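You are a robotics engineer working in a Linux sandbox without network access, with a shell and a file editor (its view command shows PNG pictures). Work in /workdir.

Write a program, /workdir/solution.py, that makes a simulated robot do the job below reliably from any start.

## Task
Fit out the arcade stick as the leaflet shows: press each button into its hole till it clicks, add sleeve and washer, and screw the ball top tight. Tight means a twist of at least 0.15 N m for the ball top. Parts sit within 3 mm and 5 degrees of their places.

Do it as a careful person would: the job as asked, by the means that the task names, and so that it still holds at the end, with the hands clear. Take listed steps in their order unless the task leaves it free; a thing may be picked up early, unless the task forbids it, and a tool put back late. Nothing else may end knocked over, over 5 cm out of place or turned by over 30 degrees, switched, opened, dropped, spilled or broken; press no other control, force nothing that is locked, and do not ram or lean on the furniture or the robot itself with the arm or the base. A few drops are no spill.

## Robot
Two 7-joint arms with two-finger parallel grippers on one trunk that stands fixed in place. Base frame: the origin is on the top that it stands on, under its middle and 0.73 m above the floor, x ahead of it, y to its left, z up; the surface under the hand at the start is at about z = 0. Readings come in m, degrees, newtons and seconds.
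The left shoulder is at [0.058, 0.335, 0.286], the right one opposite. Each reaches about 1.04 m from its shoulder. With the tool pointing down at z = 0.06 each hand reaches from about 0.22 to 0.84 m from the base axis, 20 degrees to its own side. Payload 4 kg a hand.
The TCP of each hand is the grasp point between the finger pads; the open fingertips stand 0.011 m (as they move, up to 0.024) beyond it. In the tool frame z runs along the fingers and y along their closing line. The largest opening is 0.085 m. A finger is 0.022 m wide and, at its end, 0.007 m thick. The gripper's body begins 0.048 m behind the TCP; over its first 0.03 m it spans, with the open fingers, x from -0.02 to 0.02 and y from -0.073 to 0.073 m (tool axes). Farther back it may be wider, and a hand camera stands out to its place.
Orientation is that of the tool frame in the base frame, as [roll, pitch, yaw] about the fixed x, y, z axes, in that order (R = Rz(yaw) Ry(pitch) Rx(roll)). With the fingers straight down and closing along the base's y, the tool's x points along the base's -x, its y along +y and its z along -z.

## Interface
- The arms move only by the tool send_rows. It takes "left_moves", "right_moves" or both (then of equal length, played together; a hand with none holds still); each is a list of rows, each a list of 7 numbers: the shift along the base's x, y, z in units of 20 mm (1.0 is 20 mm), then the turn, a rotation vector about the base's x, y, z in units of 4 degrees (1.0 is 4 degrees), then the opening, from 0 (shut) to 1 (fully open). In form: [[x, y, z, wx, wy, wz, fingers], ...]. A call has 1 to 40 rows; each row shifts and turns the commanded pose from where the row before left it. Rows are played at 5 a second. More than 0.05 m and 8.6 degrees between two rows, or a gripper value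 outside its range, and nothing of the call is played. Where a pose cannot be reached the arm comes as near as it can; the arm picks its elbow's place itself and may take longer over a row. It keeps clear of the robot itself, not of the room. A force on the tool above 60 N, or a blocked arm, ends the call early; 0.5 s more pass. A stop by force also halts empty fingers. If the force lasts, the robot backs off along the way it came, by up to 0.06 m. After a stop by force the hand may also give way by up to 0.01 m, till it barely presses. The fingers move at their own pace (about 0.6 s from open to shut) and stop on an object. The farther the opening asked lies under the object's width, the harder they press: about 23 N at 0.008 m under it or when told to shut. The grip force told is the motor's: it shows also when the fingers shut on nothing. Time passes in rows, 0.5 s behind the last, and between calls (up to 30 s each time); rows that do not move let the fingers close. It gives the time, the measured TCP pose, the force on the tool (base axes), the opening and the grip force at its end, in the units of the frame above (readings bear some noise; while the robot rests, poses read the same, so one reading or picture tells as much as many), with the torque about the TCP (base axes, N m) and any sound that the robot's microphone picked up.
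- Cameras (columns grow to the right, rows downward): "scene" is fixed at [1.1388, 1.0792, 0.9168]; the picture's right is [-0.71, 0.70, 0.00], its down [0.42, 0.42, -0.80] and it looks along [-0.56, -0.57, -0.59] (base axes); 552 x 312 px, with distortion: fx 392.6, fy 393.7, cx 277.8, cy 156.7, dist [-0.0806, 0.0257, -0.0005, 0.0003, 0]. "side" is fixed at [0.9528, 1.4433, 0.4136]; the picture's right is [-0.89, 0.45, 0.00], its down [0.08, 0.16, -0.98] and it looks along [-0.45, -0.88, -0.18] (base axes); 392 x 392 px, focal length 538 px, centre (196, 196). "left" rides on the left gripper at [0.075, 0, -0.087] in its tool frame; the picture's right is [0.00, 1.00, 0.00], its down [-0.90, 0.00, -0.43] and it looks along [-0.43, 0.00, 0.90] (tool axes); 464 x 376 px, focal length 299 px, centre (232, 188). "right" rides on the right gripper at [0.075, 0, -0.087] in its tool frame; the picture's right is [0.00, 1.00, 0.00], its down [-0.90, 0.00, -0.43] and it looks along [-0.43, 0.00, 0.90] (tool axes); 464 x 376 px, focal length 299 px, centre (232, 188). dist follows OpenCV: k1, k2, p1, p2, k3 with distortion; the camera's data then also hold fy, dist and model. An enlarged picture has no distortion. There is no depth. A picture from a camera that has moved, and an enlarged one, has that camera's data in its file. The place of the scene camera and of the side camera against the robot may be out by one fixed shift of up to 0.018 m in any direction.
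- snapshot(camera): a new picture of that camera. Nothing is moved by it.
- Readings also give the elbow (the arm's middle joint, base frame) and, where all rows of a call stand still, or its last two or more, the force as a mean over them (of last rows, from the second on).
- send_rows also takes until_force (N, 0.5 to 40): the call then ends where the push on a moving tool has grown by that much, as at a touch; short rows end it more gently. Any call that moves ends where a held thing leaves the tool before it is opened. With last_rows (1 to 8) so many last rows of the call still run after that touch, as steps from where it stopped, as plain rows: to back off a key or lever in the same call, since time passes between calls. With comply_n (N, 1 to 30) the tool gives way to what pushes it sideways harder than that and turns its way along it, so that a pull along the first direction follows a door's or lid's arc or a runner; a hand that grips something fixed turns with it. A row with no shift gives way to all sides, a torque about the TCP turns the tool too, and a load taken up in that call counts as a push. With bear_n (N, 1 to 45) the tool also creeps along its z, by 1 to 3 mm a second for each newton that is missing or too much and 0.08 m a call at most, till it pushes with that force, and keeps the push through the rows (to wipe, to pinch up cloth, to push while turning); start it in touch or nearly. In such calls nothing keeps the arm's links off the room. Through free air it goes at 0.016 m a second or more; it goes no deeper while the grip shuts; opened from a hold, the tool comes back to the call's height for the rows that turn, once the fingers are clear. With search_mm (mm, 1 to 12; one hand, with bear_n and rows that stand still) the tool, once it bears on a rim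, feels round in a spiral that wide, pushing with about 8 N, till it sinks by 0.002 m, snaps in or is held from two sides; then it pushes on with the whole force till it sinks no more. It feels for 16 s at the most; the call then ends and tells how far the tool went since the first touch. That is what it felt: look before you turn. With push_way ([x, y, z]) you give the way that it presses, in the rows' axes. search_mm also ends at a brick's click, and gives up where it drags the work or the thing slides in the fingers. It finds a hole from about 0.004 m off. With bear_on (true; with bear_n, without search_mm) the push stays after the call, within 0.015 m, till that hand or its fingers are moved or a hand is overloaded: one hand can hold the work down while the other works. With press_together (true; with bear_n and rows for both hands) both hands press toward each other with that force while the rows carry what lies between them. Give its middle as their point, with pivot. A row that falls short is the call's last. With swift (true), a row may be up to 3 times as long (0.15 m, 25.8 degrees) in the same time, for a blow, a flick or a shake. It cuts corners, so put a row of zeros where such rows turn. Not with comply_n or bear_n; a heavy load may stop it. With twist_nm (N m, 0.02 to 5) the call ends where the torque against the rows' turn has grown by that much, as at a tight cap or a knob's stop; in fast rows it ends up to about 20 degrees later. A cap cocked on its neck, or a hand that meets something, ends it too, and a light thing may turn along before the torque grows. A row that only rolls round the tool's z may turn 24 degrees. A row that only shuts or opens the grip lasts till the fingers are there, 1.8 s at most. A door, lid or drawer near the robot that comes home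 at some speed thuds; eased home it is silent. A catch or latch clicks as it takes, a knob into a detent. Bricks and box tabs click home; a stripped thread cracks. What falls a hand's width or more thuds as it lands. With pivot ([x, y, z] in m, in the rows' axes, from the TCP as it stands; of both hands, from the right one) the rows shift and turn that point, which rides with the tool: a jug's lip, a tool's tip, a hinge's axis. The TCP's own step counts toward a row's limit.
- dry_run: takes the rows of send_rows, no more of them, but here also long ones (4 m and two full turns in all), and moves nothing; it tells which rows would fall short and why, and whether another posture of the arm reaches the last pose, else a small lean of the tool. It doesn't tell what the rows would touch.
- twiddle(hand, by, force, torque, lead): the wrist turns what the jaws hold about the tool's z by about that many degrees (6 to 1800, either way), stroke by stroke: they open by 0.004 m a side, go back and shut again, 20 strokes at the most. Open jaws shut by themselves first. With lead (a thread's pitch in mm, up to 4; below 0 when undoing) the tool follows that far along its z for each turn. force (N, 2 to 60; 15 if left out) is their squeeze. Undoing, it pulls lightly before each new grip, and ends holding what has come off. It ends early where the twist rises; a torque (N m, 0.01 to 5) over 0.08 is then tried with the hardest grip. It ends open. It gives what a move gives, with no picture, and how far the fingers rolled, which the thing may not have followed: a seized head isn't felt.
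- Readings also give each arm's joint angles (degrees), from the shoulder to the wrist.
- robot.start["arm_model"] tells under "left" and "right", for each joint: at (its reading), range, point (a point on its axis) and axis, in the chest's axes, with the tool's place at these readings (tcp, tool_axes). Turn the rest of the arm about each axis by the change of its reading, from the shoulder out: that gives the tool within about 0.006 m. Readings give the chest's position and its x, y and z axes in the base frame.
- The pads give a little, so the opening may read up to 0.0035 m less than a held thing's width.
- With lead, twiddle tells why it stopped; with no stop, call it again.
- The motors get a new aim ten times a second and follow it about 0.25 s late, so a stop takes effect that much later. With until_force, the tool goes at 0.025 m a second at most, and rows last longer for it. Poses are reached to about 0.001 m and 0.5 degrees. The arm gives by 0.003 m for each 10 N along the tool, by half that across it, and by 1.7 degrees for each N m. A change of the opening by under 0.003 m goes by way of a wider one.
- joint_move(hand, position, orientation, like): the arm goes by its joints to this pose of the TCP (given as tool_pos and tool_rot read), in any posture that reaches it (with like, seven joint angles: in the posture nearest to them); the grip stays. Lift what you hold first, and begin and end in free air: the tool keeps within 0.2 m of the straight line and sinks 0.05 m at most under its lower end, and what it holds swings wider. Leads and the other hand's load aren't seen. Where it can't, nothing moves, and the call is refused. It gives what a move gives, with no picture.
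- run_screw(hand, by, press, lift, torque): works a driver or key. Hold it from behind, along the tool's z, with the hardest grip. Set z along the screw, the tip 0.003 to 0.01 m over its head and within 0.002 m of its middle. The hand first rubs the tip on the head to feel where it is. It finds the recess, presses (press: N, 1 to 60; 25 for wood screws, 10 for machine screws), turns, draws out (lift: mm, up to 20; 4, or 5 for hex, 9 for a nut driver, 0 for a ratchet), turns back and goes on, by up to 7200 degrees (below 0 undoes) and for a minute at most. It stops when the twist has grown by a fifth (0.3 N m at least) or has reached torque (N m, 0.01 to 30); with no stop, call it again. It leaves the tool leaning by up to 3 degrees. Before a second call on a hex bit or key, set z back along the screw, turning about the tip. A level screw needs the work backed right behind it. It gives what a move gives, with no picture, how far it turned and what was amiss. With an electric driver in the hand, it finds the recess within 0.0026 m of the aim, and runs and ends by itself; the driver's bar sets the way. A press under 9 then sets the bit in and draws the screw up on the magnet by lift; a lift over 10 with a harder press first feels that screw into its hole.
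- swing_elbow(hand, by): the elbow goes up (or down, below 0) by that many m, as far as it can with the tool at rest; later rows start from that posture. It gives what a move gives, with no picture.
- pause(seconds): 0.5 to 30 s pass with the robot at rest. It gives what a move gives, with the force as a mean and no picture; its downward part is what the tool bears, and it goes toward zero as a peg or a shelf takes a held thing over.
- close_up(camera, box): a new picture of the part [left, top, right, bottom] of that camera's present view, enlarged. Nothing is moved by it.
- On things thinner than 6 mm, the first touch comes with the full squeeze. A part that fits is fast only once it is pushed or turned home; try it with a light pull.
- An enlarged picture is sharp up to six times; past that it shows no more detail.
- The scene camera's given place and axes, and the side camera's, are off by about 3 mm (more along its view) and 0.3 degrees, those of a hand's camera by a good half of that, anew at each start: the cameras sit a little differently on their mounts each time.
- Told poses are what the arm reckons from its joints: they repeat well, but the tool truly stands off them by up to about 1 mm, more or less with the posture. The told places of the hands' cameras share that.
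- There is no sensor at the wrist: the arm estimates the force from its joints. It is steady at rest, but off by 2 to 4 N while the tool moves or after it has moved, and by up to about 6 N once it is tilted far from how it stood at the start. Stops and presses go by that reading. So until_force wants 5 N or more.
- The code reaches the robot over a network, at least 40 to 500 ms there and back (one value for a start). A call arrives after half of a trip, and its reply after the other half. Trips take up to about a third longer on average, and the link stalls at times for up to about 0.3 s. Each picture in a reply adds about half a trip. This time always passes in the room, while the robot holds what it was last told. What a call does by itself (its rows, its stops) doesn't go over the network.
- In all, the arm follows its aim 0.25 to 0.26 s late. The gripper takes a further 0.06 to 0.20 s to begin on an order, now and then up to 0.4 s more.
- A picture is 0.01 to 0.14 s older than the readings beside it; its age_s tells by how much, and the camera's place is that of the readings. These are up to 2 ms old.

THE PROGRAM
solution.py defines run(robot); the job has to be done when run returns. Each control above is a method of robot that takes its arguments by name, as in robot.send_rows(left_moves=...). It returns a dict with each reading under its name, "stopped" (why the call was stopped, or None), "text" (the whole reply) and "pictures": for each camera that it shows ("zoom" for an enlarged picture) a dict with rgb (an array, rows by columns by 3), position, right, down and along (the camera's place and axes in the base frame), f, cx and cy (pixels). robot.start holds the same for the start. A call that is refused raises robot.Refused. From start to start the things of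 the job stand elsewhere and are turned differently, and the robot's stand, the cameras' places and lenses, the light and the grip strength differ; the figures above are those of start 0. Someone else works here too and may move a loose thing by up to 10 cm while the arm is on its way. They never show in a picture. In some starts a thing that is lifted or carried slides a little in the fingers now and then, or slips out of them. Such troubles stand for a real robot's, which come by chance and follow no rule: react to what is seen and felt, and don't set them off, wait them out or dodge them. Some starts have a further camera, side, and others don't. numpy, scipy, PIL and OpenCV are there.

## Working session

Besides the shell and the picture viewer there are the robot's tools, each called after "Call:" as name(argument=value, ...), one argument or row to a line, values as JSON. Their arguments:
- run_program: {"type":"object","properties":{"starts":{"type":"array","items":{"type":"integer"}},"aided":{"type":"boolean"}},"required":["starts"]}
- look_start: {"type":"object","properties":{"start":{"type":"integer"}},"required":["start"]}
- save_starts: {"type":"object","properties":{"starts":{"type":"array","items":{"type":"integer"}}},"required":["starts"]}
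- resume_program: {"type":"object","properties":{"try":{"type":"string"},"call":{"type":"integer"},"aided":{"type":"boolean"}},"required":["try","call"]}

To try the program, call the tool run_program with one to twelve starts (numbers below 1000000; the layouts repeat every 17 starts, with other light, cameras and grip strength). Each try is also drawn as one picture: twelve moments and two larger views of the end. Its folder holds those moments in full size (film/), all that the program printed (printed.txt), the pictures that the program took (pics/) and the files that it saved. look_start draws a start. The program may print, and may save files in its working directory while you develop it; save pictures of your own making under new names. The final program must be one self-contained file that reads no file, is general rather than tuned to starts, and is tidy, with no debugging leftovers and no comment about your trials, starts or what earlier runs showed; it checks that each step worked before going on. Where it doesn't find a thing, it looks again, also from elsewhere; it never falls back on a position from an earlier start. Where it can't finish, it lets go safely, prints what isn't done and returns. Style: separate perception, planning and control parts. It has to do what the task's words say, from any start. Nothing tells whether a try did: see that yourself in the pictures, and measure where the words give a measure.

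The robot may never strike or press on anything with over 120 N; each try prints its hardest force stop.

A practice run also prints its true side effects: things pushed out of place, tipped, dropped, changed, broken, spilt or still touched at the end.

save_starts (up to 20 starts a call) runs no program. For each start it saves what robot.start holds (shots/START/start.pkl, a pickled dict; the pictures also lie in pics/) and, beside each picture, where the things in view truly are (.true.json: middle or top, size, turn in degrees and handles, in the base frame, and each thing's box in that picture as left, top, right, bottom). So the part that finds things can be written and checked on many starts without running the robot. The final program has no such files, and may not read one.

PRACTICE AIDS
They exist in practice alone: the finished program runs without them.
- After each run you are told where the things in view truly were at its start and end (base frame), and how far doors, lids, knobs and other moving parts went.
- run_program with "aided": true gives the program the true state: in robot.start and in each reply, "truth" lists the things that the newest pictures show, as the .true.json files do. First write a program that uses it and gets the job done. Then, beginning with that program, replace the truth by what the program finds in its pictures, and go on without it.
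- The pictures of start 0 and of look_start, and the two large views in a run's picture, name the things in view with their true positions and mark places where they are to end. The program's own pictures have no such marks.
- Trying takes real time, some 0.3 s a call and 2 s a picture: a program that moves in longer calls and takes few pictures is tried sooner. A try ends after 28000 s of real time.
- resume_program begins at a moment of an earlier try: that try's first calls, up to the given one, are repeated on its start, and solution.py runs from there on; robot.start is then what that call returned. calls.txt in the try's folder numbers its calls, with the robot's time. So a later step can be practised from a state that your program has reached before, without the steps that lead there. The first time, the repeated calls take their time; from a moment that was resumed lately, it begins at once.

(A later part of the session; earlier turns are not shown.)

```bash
        swivel = np.resize(self.SWIVELS, len(index))[:, None]
        span, n = length(reach[index])[:, None], unit(reach[index])
        side = unit(np.cross(UP, n))
        out = np.cos(swivel) * np.cross(n, side) + np.sin(swivel) * side
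        along = (upper ** 2 - fore ** 2 + span ** 2) / (2 * span)
        z = (along * n + np.sqrt(np.maximum(upper ** 2 - along ** 2, 0)) * out) / upper
        y = np.cross(out, n)
        arm = np.stack([np.cross(y, z), y, z], 2)
        bend = np.arccos(np.clip((span[:, 0] ** 2 - upper ** 2 - fore ** 2) / (2 * upper * fore), -1, 1))
        wrist = (arm @ spin([0.0, 1.0, 0.0], bend)).transpose(0, 2, 1) @ R[index] @ self.tool.T
        q = np.concatenate([np.column_stack([self._zyz(arm, a), bend, self._zyz(wrist, b)])
                            for a in (1, -1) for b in (1, -1)]) * self.signs
        index = np.tile(index, 4)
        keep = self.slack(q) > -10
        q, arrived = self.track(q[keep], p[index[keep]], R[index[keep]], 3)
        good = arrived & (self.slack(q) > 3)
        return q[good], index[keep][good]

    @staticmethod
    def _zyz(M, sign):
        return np.column_stack([np.arctan2(sign * M[:, 1, 2], sign * M[:, 0, 2]),
                                sign * np.arccos(np.clip(M[:, 2, 2], -1, 1)),
                                np.arctan2(sign * M[:, 2, 1], -sign * M[:, 2, 0])])

    def links(self, q):
        """Shoulder, elbow, wrist, the root of the gripper and the TCP of each posture."""
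        tcp, tool, points, _ = self.forward(q)
        return np.stack([points[:, 1], points[:, 3], points[:, 5], tcp - 0.11 * tool[:, :, 2], tcp], 1)


def box_distance(local, low, high):
    d = np.maximum(low - local, local - high)
    return length(np.maximum(d, 0)) + np.minimum(d.max(-1), 0)


def cylinder_distance(points, base, axis, radius, bottom, top):
    offset = points - base
    h = offset @ axis
    out = np.sqrt(np.maximum(np.einsum("...i,...i", offset, offset) - h * h, 0)) - radius
    over = np.maximum(bottom - h, h - top)
    return np.hypot(np.maximum(out, 0), np.maximum(over, 0)) + np.minimum(np.maximum(out, over), 0)


def segment_distance(points, a, b):
    t = np.clip(np.sum((points - a) * (b - a), -1) / np.sum((b - a) ** 2, -1), 0, 1)
    return length(points - a - t[..., None] * (b - a))


def part_distance(points, part):
    if part.shape is BALL:
        return length(points - part.centre) - BALL.radius
    return np.min([cylinder_distance(points, part.centre, part.axis, *c) for c in part.shape.stack], 0)


def hand_spheres(gap):
    """Spheres (x, y, z, radius) that cover the gripper and its camera, in the tool frame."""
    y, z = gap / 2, tip_reach(gap)
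    finger = [(x, y + dy, z - dz, 0.0) for x in (-FINGER_HALF_WIDTH, 0.0, FINGER_HALF_WIDTH)
              for dy, dz in ((0, 0), (0.007, 0), (0.0135, 0.007))]
    finger += [(x, y + 0.0065, z - dz, 0.007) for x in (-0.005, 0.005) for dz in (0.016, 0.026, 0.036)]
    finger += [(0, y + 0.015, z - 0.055, 0.02), (0, (y + 0.065) / 2, -0.05, 0.023), (0, 0.054, -0.078, 0.023)]
    finger = np.array(finger)
    body = [(0, 0, -0.075, 0.03), (0, 0, -0.115, 0.04), (0, 0, -0.155, 0.042), (-0.04, 0, -0.1, 0.026),
            (0.079, 0, -0.1, 0.028), (0.05, 0, -0.115, 0.016),
            (0.06, -0.028, -0.153, 0.024), (0.06, 0.028, -0.153, 0.024)]
    return np.concatenate([finger, finger * [1, -1, 1, 1], body])


def load_spheres(held):
    """Spheres that cover a held part, in the tool frame."""
    shape = held.shape
    if shape in (BALL, WASHER):
        return np.array([[*held.centre, shape.radius]])
    heights = np.linspace(shape.bottom + 0.6 * shape.radius, shape.top - 0.5 * shape.radius, 3)
    return np.array([[*(held.centre + h * held.axis), 1.15 * shape.radius] for h in heights])


class Obstacles:
    """Distance to all that one arm must not touch. Things known only roughly are padded."""

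    def __init__(self, world, own, other_links, ignore=(), floor=MAT_THICKNESS):
        self.world, self.own, self.other_links, self.floor = world, own, other_links, floor
        self.parts = [p for p in world.loose if p not in ignore]
        self.parts += [p.out_of_frame(world.case) for p in world.fitted if p not in ignore]

    def robot(self, points):
        """The post between the arms and the other arm."""
        a = self.other_links
        found = [cylinder_distance(points, np.zeros(3), UP, 0.058, 0.0, 0.09),
                 box_distance(points, np.array([-0.11, -0.04, 0.075]), np.array([0.078, 0.04, 0.125])),
                 segment_distance(points, np.array([0.0, 0.0, 0.11]), np.array([-0.24, 0.0, 1.05])) - 0.05,
                 segment_distance(points, a[0] * [1, 1, 0], a[0]) - 0.07,
                 segment_distance(points, a[0], a[1]) - 0.085, segment_distance(points, a[1], a[2]) - 0.08,
                 segment_distance(points, a[2], a[3]) - 0.075, segment_distance(points, a[3], a[4]) - 0.13]
        return np.min(found, 0)

    def room(self, points):
        """The table, the leaflet's stand, and the wall with its shelf behind the leaflet."""
        found = points[..., 2] - self.floor
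        if self.world.leaflet is None:
            return found
        local = self.world.leaflet.to_local(points)
        slope = unit(LEAFLET_TOP)
        sheet = local[..., 2] * slope[1] - local[..., 1] * slope[2]
        stand = np.max([sheet, np.abs(local[..., 0]) - LEAFLET_HALF_WIDTH, local[..., 2] - LEAFLET_TOP[2]], 0)
        shelf = box_distance(local, np.array([-9, -0.04, 0.63]), np.array([9, 9, 9]))
        brackets = box_distance(local, np.array([-9, 0.14, 0.5]), np.array([9, 9, 9]))
        return np.min([found, stand - 0.008, 0.175 - local[..., 1], shelf, brackets], 0)

    def things(self, points):
        """The case with its shaft, the parts and the cloth; beyond 0.03 m the distance is not told."""
        world, found = self.world, np.full(points.shape[:-1], np.inf)
        if world.case is not None:
            local = world.case.to_local(points)
            found = np.minimum(box_distance(local, np.r_[-CASE_HALF, -PANEL_HEIGHT], np.r_[CASE_HALF, 0]),
                               cylinder_distance(local, np.r_[RINGS[STICK, :2], 0], UP, 0.0045, 0, STUD_TOP))
        for part in self.parts:
            near = (np.abs(points - part.centre) < 0.1).all(-1)
            found[near] = np.minimum(found[near], part_distance(points[near], part))
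        low = points[..., 2] < 0.2
        if len(world.cloth) and low.any():
            hull = cv2.convexHull(world.cloth.astype(np.float32))[:, 0].astype(float)
            outward = unit(np.roll(hull, -1, 0) - hull)[:, ::-1] * [1, -1]
            outside = (points[low][:, :2] @ outward.T - np.sum(hull * outward, 1)).max(1)
            heap = np.maximum(0.45 * points[low][:, 2] + 0.9 * outside, points[low][:, 2] - 0.11)
            found[low] = np.minimum(found[low], heap + 0.006)
        return found

    def clearance(self, points, radii):
        """Least distance from each row of spheres to anything."""
        found = np.minimum(np.minimum(self.robot(points), self.room(points)), self.things(points))
        return (found - radii).min(-1)

    def hand_clearance(self, p, R, spheres):
        points = p[:, None] + np.einsum("nij,kj->nki", R, spheres[:, :3])
        column = segment_distance(points, self.own.shoulder * [1, 1, 0], self.own.shoulder) - 0.062
        return np.minimum(self.clearance(points, spheres[:, 3]), (column - spheres[:, 3]).min(-1))

    def arm_clearance(self, q):
        links = self.own.links(q)
        points = np.concatenate([links[:, [i]] + t[:, None] * (links[:, [i + 1]] - links[:, [i]])
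                                 for i, t in enumerate((np.linspace(0.3, 1, 6), np.linspace(0.2, 1, 5),
                                                        np.array([0.25, 0.5])))], 1)
        found = np.minimum(self.robot(points), self.room(points))
        found = np.minimum(found, points[..., 2] - 0.1)
        return found.min(1) - 0.048

    def posture_clearance(self, q, spheres):
        p, R, points, _ = self.own.forward(q)
        camera = p + R @ np.array([0.07, 0.0, -0.12])
        upper_arm = segment_distance(camera, points[:, 1], points[:, 3]) - 0.1
        return np.min([self.hand_clearance(p, R, spheres), self.arm_clearance(q), upper_arm], 0)


@dataclass
class Reach:
    """A way to bring the tool to a pose: the posture over it, from where it goes straight in."""
    cost: float
    hover: np.ndarray
    pose: Pose
    clearance: float


def travel_time(a, b):
    return np.degrees(np.abs(a - b)).max(-1) / 20


def rank_reaches(obstacles, q_now, p, R, back, spheres, cost=0.0, need=0.001, count=6):
    """The best ways to reach one of the poses (p, R), each from a hover at p + back."""
    chain = obstacles.own
    back, cost = np.broadcast_to(back, p.shape), np.broadcast_to(cost, len(p))
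    clear = obstacles.hand_clearance(p, R, spheres)
    index = np.flatnonzero(clear > need)
    if back.any():
        for share in (0.15, 0.35, 0.65, 1.0):
            index = index[obstacles.hand_clearance(p[index] + share * back[index], R[index], spheres) > need]
    cost = cost + 150 * np.maximum(0.012 - clear, 0)
    index = index[np.argsort(cost[index], kind="stable")]
    for batch in np.array_split(index, max(1, len(index) // 150)):
        hover, which = chain.solve(p[batch] + back[batch], R[batch])
        which = batch[which]
        if not len(which):
            continue
        q, arrived = chain.track(hover, p[which], R[which])
        slack = np.minimum(chain.slack(hover), chain.slack(q))
        room = np.minimum(obstacles.arm_clearance(hover), obstacles.arm_clearance(q))
        elbow = chain.links(q)[:, 1, 2]
        wrist = np.degrees(np.minimum(np.abs(q[:, 5]), np.abs(hover[:, 5])))
        total = (cost[which] + 0.25 * travel_time(hover, q_now) + 0.15 * np.maximum(18 - slack, 0)
                 + 40 * np.maximum(0.05 - room, 0) + 3 * np.maximum(0.58 - elbow, 0)
                 + 0.08 * np.maximum(20 - wrist, 0) + 0.5 * travel_time(hover, q))
        good = np.flatnonzero(arrived & (slack > 4) & (room > 0.004))
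        good = good[np.argsort(total[good])]
        good = good[np.sort(np.unique(which[good], return_index=True)[1])][:count]
        if len(good):
            return [Reach(total[k], hover[k], Pose(p[which[k]], R[which[k]]), clear[which[k]]) for k in good]
    return []


def tool_axes(yaw, pitch):
    """Fingers down, the camera looking toward yaw, then tipped that way by pitch (degrees)."""
    return spin(UP, np.radians(yaw)) @ spin([0.0, 1.0, 0.0], -np.radians(pitch)) @ np.diag([-1.0, 1.0, -1.0])


def plan_route(obstacles, start, goal, spheres, rng):
    """Postures that lead from start to goal along straight lines in joint space, or None."""
    chain = obstacles.own
    ends = np.array([start, goal])
    at_ends = obstacles.posture_clearance(ends, spheres)
    end_p, end_R, _, _ = chain.forward(ends)

    def is_free(a, b):
        q = np.linspace(a, b, 3 + int(np.degrees(np.abs(a - b)).max() / 1.5))
        p = chain.forward(q)[0]
        if p[:, 2].min() < min(p[0, 2], p[-1, 2]) - 0.04 or segment_distance(p, p[0], p[-1] + 1e-6).max() > 0.17:
            return False
        need = np.min([np.full(len(q), 0.014)] + [at_ends[k] - 0.002 + 0.03 * np.abs(q - ends[k]).max(1)
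                                                  for k in (0, 1)], 0)
        return (obstacles.posture_clearance(q, spheres) > need).all()

    if is_free(start, goal):
        return [goal]
    rises = np.repeat([0.03, 0.06, 0.1, 0.16], 2)
    lifted, arrived = chain.track(np.tile(ends, (4, 1)), np.tile(end_p, (4, 1)) + rises[:, None] * UP,
                                  np.tile(end_R, (4, 1, 1)), 6)
    nodes = np.concatenate([ends, lifted[arrived & (chain.slack(lifted) > 2)]])
    between = np.linspace(start, goal, 7)[1:-1]
    raised, arrived = chain.track(between, chain.forward(between)[0] * [1, 1, 0] + (end_p[:, 2].max() + 0.03) * UP,
                                  chain.forward(between)[1], 6)
    nodes = np.concatenate([nodes, between, raised[arrived & (chain.slack(raised) > 2)]])
    blocked = {(0, 1)}
    free = set()
    for spread in (0.0, 0.25, 0.5, 0.9):
        if spread:
            extra = start + rng.random((250, 1)) * (goal - start) + rng.normal(0, spread, (250, 7))
            extra = extra[(chain.slack(extra) > 5) & (chain.forward(extra)[1][:, 2, 2] < -0.3)]
            nodes = np.concatenate([nodes, extra[obstacles.posture_clearance(extra, spheres) > 0.025][:30]])
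        usable = np.r_[True, True, obstacles.posture_clearance(nodes[2:], spheres) > min(0.014, at_ends.min())]
        cost = (travel_time(nodes[:, None], nodes[None]) + 1.2) * np.outer(usable, usable)
        cost += 3 * chain.forward(nodes)[0][:, 2] * (cost > 0)
        for _ in range(120):
            for i, j in blocked:
                cost[i, j] = cost[j, i] = 0
            distance, previous = dijkstra(cost, indices=0, return_predecessors=True)
            if not np.isfinite(distance[1]):
                break
            path = [1]
            while path[0] != 0:
                path.insert(0, previous[path[0]])
            for edge in zip(path, path[1:]):
                if edge not in free and not is_free(nodes[edge[0]], nodes[edge[1]]):
                    blocked.add(edge)
                    break
                free.add(edge)
            else:
                return list(nodes[path[1:]])
    return None


def plan_views(obstacles, q_now, target, distances, gap, slant=0.0, away_from=()):
    """Ways to aim the hand's camera at a point, about slant degrees off the vertical.

    Directions of view near those in away_from are avoided.
    """
    yaw, pitch, distance = (x.ravel() for x in np.meshgrid(np.arange(0, 360, 20), np.arange(-26, 50, 12), distances))
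    R = tool_axes(yaw, pitch)
    along = R @ CAMERA_AXES[2]
    p = target - along * distance[:, None] - R @ CAMERA_PLACE
    cost = 0.05 * np.abs(angle_between(along, -UP) - slant) + 15 * np.abs(distance - distances[0])
    for other in away_from:
        cost = cost + 0.1 * np.maximum(60 - angle_between(along, other), 0)
    return rank_reaches(obstacles, q_now, p, R, np.zeros(3), hand_spheres(gap), cost, need=0.03)


def plan_parking(obstacles, q_now, work, other_shoulder):
    """Postures in which this arm is out of the other's way to the work, the best first."""
    chain = obstacles.own
    outward = np.sign(chain.shoulder[1] - other_shoulder[1])
    azimuth, radius, height, yaw = (x.ravel() for x in np.meshgrid(
        outward * np.arange(-20, 121, 20), (0.2, 0.28, 0.36), (0.25, 0.33), (-70, 0, 70, 180)))
    p = chain.shoulder * [1, 1, 0] + np.column_stack(
        [radius * np.cos(np.radians(azimuth)), radius * np.sin(np.radians(azimuth)), height])
    q, _ = chain.solve(p, tool_axes(azimuth + yaw, 0 * yaw))
    q = np.concatenate([q_now[None], q[chain.slack(q) > 8]])
    room = obstacles.posture_clearance(q, hand_spheres(FULL_GAP))
    links = chain.links(q)
    body = np.concatenate([links[:, 1:], (links[:, 1:] + links[:, :-1]) / 2], 1)[..., :2]
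    apart = np.min([segment_distance(body, other_shoulder[:2], spot[:2]).min(1) for spot in work], 0)
    cost = 0.12 * travel_time(q, q_now) - 20 * np.minimum(apart, 0.3) - 30 * np.minimum(room, 0.05)
    usable = np.flatnonzero((room > 0.02) | (np.arange(len(q)) == 0))
    return q[usable[np.argsort(cost[usable])][:8]]


EOF
cat > src/40_control.py <<'EOF'
# ======================================================================================
# Control
# ======================================================================================

class Setback(Exception):
    """A step went wrong in a way that a fresh look and another try may mend."""


class Slipped(Setback):
    """The held part left the fingers."""


class Arm:
    """One arm with its gripper and camera. Rows are relative, so it keeps the commanded pose."""

    def __init__(self, robot, name):
        self.robot, self.name, self.reading = robot, name, robot.start
        chest = Pose(np.array(robot.start["chest position"]), np.transpose(robot.start["chest axes"]))
        self.chain = Chain(robot.start["arm_model"][name], chest)
        self.aim = self.pose
        self.opening = float(np.clip(self.gap / FULL_GAP, 0, 1))
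        self.mount = np.zeros(6)    # shift and turn of the camera on its mount
        self.held = None            # the part in the fingers, in the tool frame
        self.sounds = []

    @property
    def pose(self):
        axes = Rotation.from_euler("xyz", self.reading[self.name + "_tool_rot"], degrees=True)
        return Pose(np.array(self.reading[self.name + "_tool_pos"]), axes.as_matrix())

    @property
    def q(self):
        return np.radians(self.reading[self.name + "_joint angles"])

    @property
    def gap(self):
        return self.reading[self.name + "_finger_gap"]

    @property
    def force(self):
        return np.array(self.reading[self.name + "_ft_force"])

    def _take(self, reply):
        self.reading = reply
        self.sounds += [line for line in reply["text"].splitlines() if line.startswith("heard")]
        if self.held is not None and ("left the tool" in reply["text"] or self.gap < self.held.shape.radius):
            self.aim = self.pose
            raise Slipped("the part slipped out of the fingers")

    def _rows(self, start, goal, step):
        shift, twist = goal.p - start.p, np.degrees(rotvec_of(goal.R @ start.R.T))
        count = int(np.clip(np.ceil(max(length(shift) / step, length(twist) / 6)), 1, 38))
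        return [[*map(float, shift / count / 0.02), *map(float, twist / count / 4), self.opening]] * count

    def _still(self, count):
        return [[0.0] * 6 + [self.opening]] * count

    def _send(self, rows, **options):
        self._take(self.robot.send_rows(**{self.name + "_moves": rows}, **options))

    def can_move(self, goal):
        """Asks the robot whether the straight way to this pose is within its reach."""
        reply = self.robot.dry_run(**{self.name + "_moves": self._rows(self.aim, goal, 0.02)})
        return "fall short" not in reply["text"]

    def move(self, goal, step=0.025, gap=None):
        """Straight to a pose through free air."""
        if gap is not None:
            self.opening = float(np.clip(gap / FULL_GAP, 0, 1))
        self._send(self._rows(self.aim, goal, step))
        self.aim = goal
        if self.reading["stopped"] or "out of reach" in self.reading["text"]:
            self.aim = self.pose
            if length(self.pose.p - goal.p) > 0.004:
                raise Setback("the hand did not get where it was sent")

    def feel(self, goal, force=6.0, step=0.005):
        """Straight toward a pose till something is touched; tells whether it was."""
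        start = self.aim
        self._send(self._rows(start, goal, step), until_force=force)
        text, way = self.reading["text"], unit(goal.p - start.p)
        self.aim = goal
        if "out of reach" in text or (self.reading["stopped"] and "row's line" not in text):
            self.aim = self.pose
            if length(self.pose.p - goal.p) > 0.003 and not self.reading["stopped"]:
                raise Setback("the hand did not get where it was sent")
        elif self.reading["stopped"]:
            self.aim = Pose(start.p + way * ((self.pose.p - start.p) @ way), goal.R)
        return bool(self.reading["stopped"])

    def search(self, way, width_mm, force=8.0):
        """Feels round in a spiral till the held part sinks onto its place."""
        self._send(self._still(4), bear_n=force, search_mm=width_mm, push_way=[float(x) for x in way])
        self.aim = self.pose

    def set_gap(self, gap):
        """Opens or shuts the fingers and waits for them."""
        self.opening = float(np.clip(gap / FULL_GAP, 0, 1))
        self._send(self._still(3))

    def release(self, gap):
        self.held = None
        self.set_gap(gap)

    def joint_move(self, q):
        """By the joints to a posture; tells whether the robot took the order."""
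        goal = self.chain.pose(q)
        try:
            reply = self.robot.joint_move(
                hand=self.name, position=[float(x) for x in goal.p], like=[float(x) for x in np.degrees(q)],
                orientation=[float(x) for x in Rotation.from_matrix(goal.R).as_euler("xyz", degrees=True)])
        except self.robot.Refused:
            return False
        self._take(reply)
        self.aim = goal
        if reply["stopped"] or length(self.pose.p - goal.p) > 0.004:
            self.aim = self.pose
            raise Setback("the arm was stopped on its way")
        return True

    def twiddle(self, degrees, torque, lead_mm):
        """Turns what lies between the fingers; tells whether the twist rose to the torque."""
        self.held = None
        self._take(self.robot.twiddle(hand=self.name, by=degrees, torque=torque, lead=lead_mm))
        self.aim, self.opening = self.pose, float(np.clip(self.gap / FULL_GAP, 0, 1))
        return "rose to the torque" in self.reading["text"]

    def _view(self, picture):
        return View(picture, self.mount, self.pose, self.gap)

    def snapshot(self):
        return self._view(self.robot.snapshot(camera=self.name)["pictures"][self.name])

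    def close_up(self, point, half_size):
        """An enlarged picture of what lies within half_size of a point."""
        lens = self.robot.start["pictures"][self.name]
        size = np.array(lens["rgb"].shape[1::-1], float)
        x = CAMERA_AXES @ (self.pose.to_local(point) - CAMERA_PLACE)
        depth = max(x[2], 0.03)
        half = size * np.clip(lens["f"] * half_size / depth / size[1], 1 / 12, 0.45)
        middle = np.clip([lens["cx"], lens["cy"]] + lens["f"] * x[:2] / depth, half, size - half)
        box = [float(v) for v in (*(middle - half), *(middle + half))]
        return self._view(self.robot.close_up(camera=self.name, box=box)["pictures"]["zoom"])


EOF
cat > src/20_view.py <<'EOF'
# ======================================================================================
# Perception
# ======================================================================================

class View:
    """A picture with its camera. For a hand's camera, tool and gap tell where the fingers are."""

    def __init__(self, picture, mount=np.zeros(6), tool=None, gap=None):
        self.picture, self.tool, self.gap = picture, tool, gap
        self.rgb = np.asarray(picture["rgb"], np.float32)
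        self.focal = np.array([picture["f"], picture.get("fy", picture["f"])])
        self.centre = np.array([picture["cx"], picture["cy"]]) - 0.5
        self.distortion = picture.get("dist")
        self.size = np.array(self.rgb.shape[1::-1])
        self.remount(mount)

    def remount(self, mount):
        """Corrects the told place of the camera by a shift and a turn in its own axes."""
        told = np.array([self.picture[k] for k in ("right", "down", "along")])
        self.eye = self.picture["position"] + mount[:3] @ told
        self.axes = turn(mount[3:]) @ told

    def depth(self, points):
        return (points - self.eye) @ self.axes[2]

    def project(self, points):
        x = (np.asarray(points) - self.eye) @ self.axes.T
        flat = x[..., :2] / np.maximum(x[..., 2:], 1e-3)
        if self.distortion is not None:
            r2 = np.minimum(np.sum(flat ** 2, -1, keepdims=True), 1.5)
            flat = flat * (1 + self.distortion[0] * r2 + self.distortion[1] * r2 ** 2)
        return self.centre + self.focal * flat

    def rays(self, pixels):
        flat = (np.asarray(pixels) - self.centre) / self.focal
        return self.axes[2] + flat @ self.axes[:2]

    def on_plane(self, pixels, point, normal=UP):
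        rays = self.rays(pixels)
        return self.eye + rays * (((point - self.eye) @ normal) / (rays @ normal))[..., None]

    def inside(self, pixels, border=1.0):
        return ((pixels >= border) & (pixels <= self.size - 1 - border)).all(-1)

    def behind_fingers(self, points, pad=0.0):
        if self.tool is None:
            return np.zeros(np.shape(points)[:-1], bool)
        eye = self.tool.to_local(self.eye)
        way = self.tool.to_local(points) - eye + 1e-9
        hidden = np.zeros(way.shape[:-1], bool)
        for low, high in finger_boxes(self.gap):
            a, b = (low - pad - eye) / way, (high + pad - eye) / way
            hidden |= np.minimum(a, b).max(-1) < np.minimum(np.maximum(a, b).min(-1), 1)
        return hidden


def sample(image, pixels):
    """Values of an image at pixel places given as an array of shape (..., 2)."""
    flat = np.asarray(pixels, np.float32).reshape(-1, 2)
    count = len(flat)
    flat = np.resize(flat, (count // 1024 + 1, 1024, 2)) if count else np.zeros((1, 1024, 2), np.float32)
    values = cv2.remap(image, flat[..., 0], flat[..., 1], cv2.INTER_LINEAR, borderMode=cv2.BORDER_REPLICATE)
    return values.reshape((-1,) + image.shape[2:])[:count].reshape(np.shape(pixels)[:-1] + image.shape[2:])


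EOF
cat > dev/hooks.py <<'EOF'
# ---------------------------------------------------------------- dev hooks
import pickle, time as _time
np.set_printoptions(precision=4, suppress=True, linewidth=200)
NAMES = {'small start button':'start','shaft sleeve':'sleeve','dust washer':'washer','ball top':'ball'}
def true_parts(truth):
    out=[]
    for t in truth:
        k = NAMES.get(t['name'], t['name'].split()[0] if 'push button' in t['name'] else None)
        if k: out.append((k,np.array(t['centre']),t['yaw'],t['tilt']))
    return out
def true_world(truth):
    w=World()
    for t in truth:
        if t['name']=='arcade stick case': w.case=Pose(np.r_[t['centre'][:2],PANEL_HEIGHT],turn([0,0,np.radians(t['yaw'])]))
        if t['name']=='project mat':
            R=turn([0,0,np.radians(t['yaw'])]); w.leaflet=Pose(np.r_[t['centre'][:2],0]+R@[0,0.176,0],R)
        if 't-shirt' in t['name']: w.cloth=np.array(t['corners'])[:,:2]
    for k,c,yaw,tilt in true_parts(truth):
        s=SHAPES[k]; a=direction(yaw,tilt); w.loose.append(Part(k,c-a*(s.top+s.bottom)/2,a))
    return w
class Spy:
    def __init__(s,robot):
        s.r=robot; s.start=robot.start; s.Refused=robot.Refused; s.log=[]; s.n=0; s.last=robot.start; s.npic=0; s.t0=_time.time()
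        s.f=open('calls.log','w'); s.truth=robot.start.get('truth')
    def __getattr__(s,name):
        def call(**kw):
            s.n+=1; t=_time.time()
            try: r=getattr(s.r,name)(**kw)
            except s.Refused as e:
                print(s.n,name,'REFUSED',e,{k:(np.round(v,3).tolist() if k!='hand' and 'moves' not in k and k!='camera' else '') for k,v in kw.items()},file=s.f,flush=True); raise
            if 'left_tool_pos' in r: s.last=r
            if r.get('truth'): s.truth=r['truth']
            h=kw.get('hand') or ('left' if 'left_moves' in kw else 'right' if 'right_moves' in kw else kw.get('camera'))
            txt=' / '.join(l for l in r['text'].split('\n') if not l.startswith(('t:','left_','right_','chest','left joints','right joints'))).replace('the force on the tool changed by as much as was asked; the commanded pose now lies on the row\'s line, as far along as the tool got','TOUCH')
            if 'left_tool_pos' in r and h in('left','right'):
                print(s.n,name,h[0],'t',r['t'],r[h+'_tool_pos'],r[h+'_tool_rot'],'F',r[h+'_ft_force'],'gap',r[h+'_finger_gap'],'q',[round(x) for x in r[h+'_joint angles']],{k:v for k,v in kw.items() if k in('until_force','search_mm','by')} or '',txt,file=s.f,flush=True)
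            else: print(s.n,name,h,txt[:200] if name=='dry_run' else '',file=s.f,flush=True)
            for c,p in r.get('pictures',{}).items():
                cv2.imwrite(f'p{s.n:03d}.png',np.asarray(p['rgb'])[:,:,::-1])
                s.log.append(dict(n=s.n,cam=h,zoom=c=='zoom',pic={k:v for k,v in p.items() if k!='rgb'},reading={k:v for k,v in s.last.items() if k not in('pictures','truth','text','arm_model')},truth=s.truth,note=dict(NOTE)))
            return r
        return call
    def dump(s):
        pickle.dump(dict(start={k:v for k,v in s.start.items()},pics=s.log),open('log.pkl','wb'))
NOTE={}
EOF
cat > dev/e5.py <<'EOF'
def run(robot):
    spy=Spy(robot)
    try: collect(spy)
    finally: spy.dump()
def collect(robot):
    w=true_world(robot.start['truth']); rng=np.random.default_rng(0)
    arms={h:Arm(robot,h) for h in('left','right')}
    def obs(a):
        o=arms['left' if a.name=='right' else 'right']; return Obstacles(w,a.chain,o.chain.links(o.q[None])[0])
    def goto(a,qs):
        for q in qs:
            if np.abs(q-a.q).max()<0.02: return True
            t=_time.time(); r=plan_route(obs(a),a.q,q,hand_spheres(a.gap),rng); print('route',None if r is None else len(r),round(_time.time()-t,2))
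            if r is not None and all(a.joint_move(x) for x in r): print('  dq',np.degrees(a.q-q).round(0),'e',((a.pose.p-a.aim.p)*1000).round(1)); return True
        print('NO WAY'); return False
    L,R=arms['left'],arms['right']
    work=[p.centre for p in w.loose if length((p.centre-L.chain.shoulder)[:2])<0.7]+[w.case.p]
    goto(R,plan_parking(obs(R),R.q,work,L.chain.shoulder))
    robot.snapshot(camera='scene')
    seen=set()
    for tgt in [w.case.p,[0.42,0.15,0.02],[0.42,-0.12,0.02],[0.2,-0.05,0.02],[0.17,0.25,0.02]]:
        t=_time.time(); rs=plan_views(obs(L),L.q,np.array(tgt),(0.4,0.35,0.46),L.gap); print('views',len(rs),round(_time.time()-t,2))
        if not goto(L,[r.hover for r in rs]): continue
        NOTE.clear(); v=L.snapshot()
        for i,p in enumerate(w.loose):
            if v.inside(v.project(p.middle),25) and not v.behind_fingers(p.middle,0.006) and i not in seen:
                seen.add(i); NOTE.update(kind=p.kind,middle=p.middle); L.close_up(p.middle+rng.normal(0,0.004,3),0.04)
    for i,p in enumerate(w.loose):
        if p.tilt>10 or p.kind in('white','sleeve'):
            rs=plan_views(obs(L),L.q,p.middle,(0.2,0.25,0.3),L.gap,25)
            if goto(L,[r.hover for r in rs]):
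                NOTE.update(kind=p.kind,middle=p.middle); L.close_up(p.middle,0.03)
EOF
cat > dev/build.sh <<'EOF'
#!/bin/bash
cd /workdir; cat src/*.py "$@" > solution.py
EOF
chmod +x dev/build.sh
cat > dev/fake.py <<'EOF'
"""Kinematic stand-in for quick planner checks."""
import pickle,sys,numpy as np,time
def load_solution(path='/workdir/solution.py'):
    import types; m=types.ModuleType('sol'); sys.modules['sol']=m; exec(compile(open(path).read(),path,'exec'),m.__dict__); return m
def start_of(s):
    import json
    d=pickle.load(open(f'/workdir/shots/{s}/start.pkl','rb')); th={}
    import glob
    T=json.load(open(f'/workdir/shots/{s}/pics/000_scene.true.json'))['things']
    for f in glob.glob(f'/workdir/shots/{s}/pics/*.true.json'):
        for t in json.load(open(f))['things']:
            if t['name'] not in [x['name'] for x in T]: T.append(t)
    d['truth']=T; return d
class Fake:
    class Refused(Exception): pass
    def __init__(s,S,start):
        s.S=S; s.start=start_of(start); s.r=dict(s.start); s.r['text']=''; s.r['pictures']={}
    def joint_move(s,hand,position,orientation,like):
        s.r=dict(s.r); s.r['t']+=1+np.abs(np.array(like)-s.r[hand+'_joint angles']).max()/20
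        s.r[hand+'_tool_pos']=position; s.r[hand+'_tool_rot']=orientation; s.r[hand+'_joint angles']=like; return s.r
    def pic(s,c):
        if c not in('left','right'): return s.start['pictures'][c]
        S=s.S; R=S.Rotation.from_euler('xyz',s.r[c+'_tool_rot'],degrees=True).as_matrix(); A=S.CAMERA_AXES@R.T
        return dict(s.start['pictures'][c],position=s.r[c+'_tool_pos']+R@S.CAMERA_PLACE,right=A[0],down=A[1],along=A[2])
    def snapshot(s,camera): return dict(text='',pictures={camera:s.pic(camera)})
    def close_up(s,camera,box): return dict(text='',pictures={'zoom':s.pic(camera)})
EOF
dev/build.sh dev/hooks.py dev/e5.py; cat > tmp/t1.py <<'EOF'
import sys; sys.path.insert(0,'/workdir/dev')
from fake import *
S=load_solution()
for s in map(int,sys.argv[1:]):
    f=Fake(S,s); t=time.time(); S.collect(f); print('start',s,'sim',f.r['t'],'cpu',time.time()-t, f.r['right_tool_pos'],np.round(f.r['right_joint angles']))
EOF
python3 tmp/t1.py 0 1 5 11 14 | grep -v dq | tr '\n' ';' | sed 's/start/\nstart/g'
```

```text
route 3 0.5;views 6 0.19;route 1 0.01;views 6 0.37;route 1 0.01;views 6 0.16;route 1 0.01;views 6 0.31;route 1 0.01;views 6 0.32;route 1 0.01;route 1 0.01;route 1 0.01;route 1 0.01;
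start 0 sim 31.69318497864928 cpu 3.2071189880371094 [-0.04020286387532926, -0.5084286126253248, 0.24999999999037703] [  5. -63.  42. 128.  38. 104. -92.];route 2 0.07;views 6 0.22;route 1 0.01;views 6 0.37;route 1 0.01;views 6 0.19;route 1 0.01;views 6 0.3;route 1 0.01;views 6 0.32;route 1 0.01;route 1 0.01;route 1 0.01;route 1 0.01;
start 1 sim 29.985943986347962 cpu 2.8511898517608643 [0.41988474714732504, -0.33547585038216493, 0.24999999998767364] [ -1.  11.   0. 106.  -0.  64. 111.];route 2 0.05;views 6 0.21;route 1 0.01;views 6 0.21;route 1 0.01;views 6 0.25;route 1 0.01;views 6 0.33;route 1 0.01;views 6 0.33;route 1 0.01;route 1 0.01;route 1 0.01;route 1 0.01;
start 5 sim 29.320267312349873 cpu 2.776945114135742 [-0.0398821904724935, -0.5085360921604232, 0.24999999999062616] [  5. -63.  42. 128.  38. 104. -92.];route 1 0.01;views 6 0.22;route 2 0.06;views 6 0.2;route 1 0.01;views 6 0.28;route 1 0.01;views 6 0.32;route 1 0.01;views 6 0.34;route 1 0.01;route 1 0.01;route 1 0.01;
start 11 sim 27.54246917549863 cpu 2.37656569480896 [0.33596865259941533, -0.5667373884701118, 0.3299999998926393] [ 87. -53.  64.  95.  48. 107. 123.];route 1 0.01;views 6 0.2;route 1 0.01;views 6 0.22;route 1 0.0;views 6 0.17;route 1 0.01;views 6 0.29;route 1 0.01;views 6 0.31;route 1 0.01;route 1 0.01;route 1 0.01;route 1 0.0;
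start 14 sim 24.84405398406303 cpu 2.292484998703003 [0.27459225720052877, -0.5153401474446933, 0.3300003574510919] [-134.   10. -103.  104.   10.   79. -121.];
```

```bash
cd /workdir && ls -la . src dev tmp runs | head -120 && wc -l src/*.py dev/*.py
```

```text
.:
total 80
drwxr-xr-x  9 agent agent  4096 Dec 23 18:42 .
drwxr-xr-x 22 root  root   4096 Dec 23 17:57 ..
drwxr-xr-x  2 agent agent  4096 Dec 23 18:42 dev
drwxr-xr-x  2 agent agent  4096 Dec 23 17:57 pics
drwxr-xr-x  9 agent agent  4096 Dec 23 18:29 runs
drwxr-xr-x 19 agent agent  4096 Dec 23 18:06 shots
-rw-r--r--  1 agent agent 41574 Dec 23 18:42 solution.py
drwxr-xr-x  2 agent agent  4096 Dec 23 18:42 src
drwxr-xr-x  3 agent agent  4096 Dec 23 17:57 start0
drwxr-xr-x  2 agent agent  4096 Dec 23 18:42 tmp

dev:
total 68
drwxr-xr-x 2 agent agent 4096 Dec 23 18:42 .
drwxr-xr-x 9 agent agent 4096 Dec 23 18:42 ..
-rw-r--r-- 1 agent agent 4817 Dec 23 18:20 base0.py
-rw-r--r-- 1 agent agent 5569 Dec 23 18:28 base1.py
-rwxr-xr-x 1 agent agent   57 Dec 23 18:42 build.sh
-rw-r--r-- 1 agent agent 1136 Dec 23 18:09 e1.py
-rw-r--r-- 1 agent agent 1203 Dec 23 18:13 e2.py
-rw-r--r-- 1 agent agent 1988 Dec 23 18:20 e3.py
-rw-r--r-- 1 agent agent 2993 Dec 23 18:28 e4.py
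-rw-r--r-- 1 agent agent 1905 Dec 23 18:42 e5.py
-rw-r--r-- 1 agent agent 1589 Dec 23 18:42 fake.py
-rw-r--r-- 1 agent agent 3094 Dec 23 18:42 hooks.py
-rw-r--r-- 1 agent agent 1154 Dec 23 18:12 kin0.py
-rw-r--r-- 1 agent agent  824 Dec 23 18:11 mont.py
-rw-r--r-- 1 agent agent 1024 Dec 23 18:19 util.py

runs:
total 36
drwxr-xr-x 9 agent agent 4096 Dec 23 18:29 .
drwxr-xr-x 9 agent agent 4096 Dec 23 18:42 ..
drwxr-xr-x 4 agent agent 4096 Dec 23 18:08 002_start7
drwxr-xr-x 4 agent agent 4096 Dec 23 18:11 003_start7
drwxr-xr-x 4 agent agent 4096 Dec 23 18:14 004_start7
drwxr-xr-x 4 agent agent 4096 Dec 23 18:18 005_start7
drwxr-xr-x 4 agent agent 4096 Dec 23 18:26 006_start7
drwxr-xr-x 4 agent agent 4096 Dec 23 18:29 007_start4
drwxr-xr-x 4 agent agent 4096 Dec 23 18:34 007_start9

src:
total 52
drwxr-xr-x 2 agent agent  4096 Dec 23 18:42 .
drwxr-xr-x 9 agent agent  4096 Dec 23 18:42 ..
-rw-r--r-- 1 agent agent  8202 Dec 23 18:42 10_common.py
-rw-r--r-- 1 agent agent  3020 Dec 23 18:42 20_view.py
-rw-r--r-- 1 agent agent 18850 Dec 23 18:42 30_planning.py
-rw-r--r-- 1 agent agent  6503 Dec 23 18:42 40_control.py

tmp:
total 4616
drwxr-xr-x 2 agent agent    4096 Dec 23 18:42 .
drwxr-xr-x 9 agent agent    4096 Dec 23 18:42 ..
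-rw-r--r-- 1 agent agent 2743880 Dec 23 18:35 a.png
-rw-r--r-- 1 agent agent 1942689 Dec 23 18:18 b.png
-rw-r--r-- 1 agent agent    1078 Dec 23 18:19 cal7.npz
-rw-r--r-- 1 agent agent    4550 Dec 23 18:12 k.py
-rw-r--r-- 1 agent agent     555 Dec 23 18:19 m1.py
-rw-r--r-- 1 agent agent    2876 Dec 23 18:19 m2.py
-rw-r--r-- 1 agent agent    2729 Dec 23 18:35 m3.py
-rw-r--r-- 1 agent agent     272 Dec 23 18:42 t1.py
  225 src/10_common.py
   65 src/20_view.py
  366 src/30_planning.py
  145 src/40_control.py
   77 dev/base0.py
   85 dev/base1.py
   23 dev/e1.py
   29 dev/e2.py
   43 dev/e3.py
   56 dev/e4.py
   32 dev/e5.py
   26 dev/fake.py
   45 dev/hooks.py
   23 dev/kin0.py
   14 dev/mont.py
   20 dev/util.py
 1274 total
```

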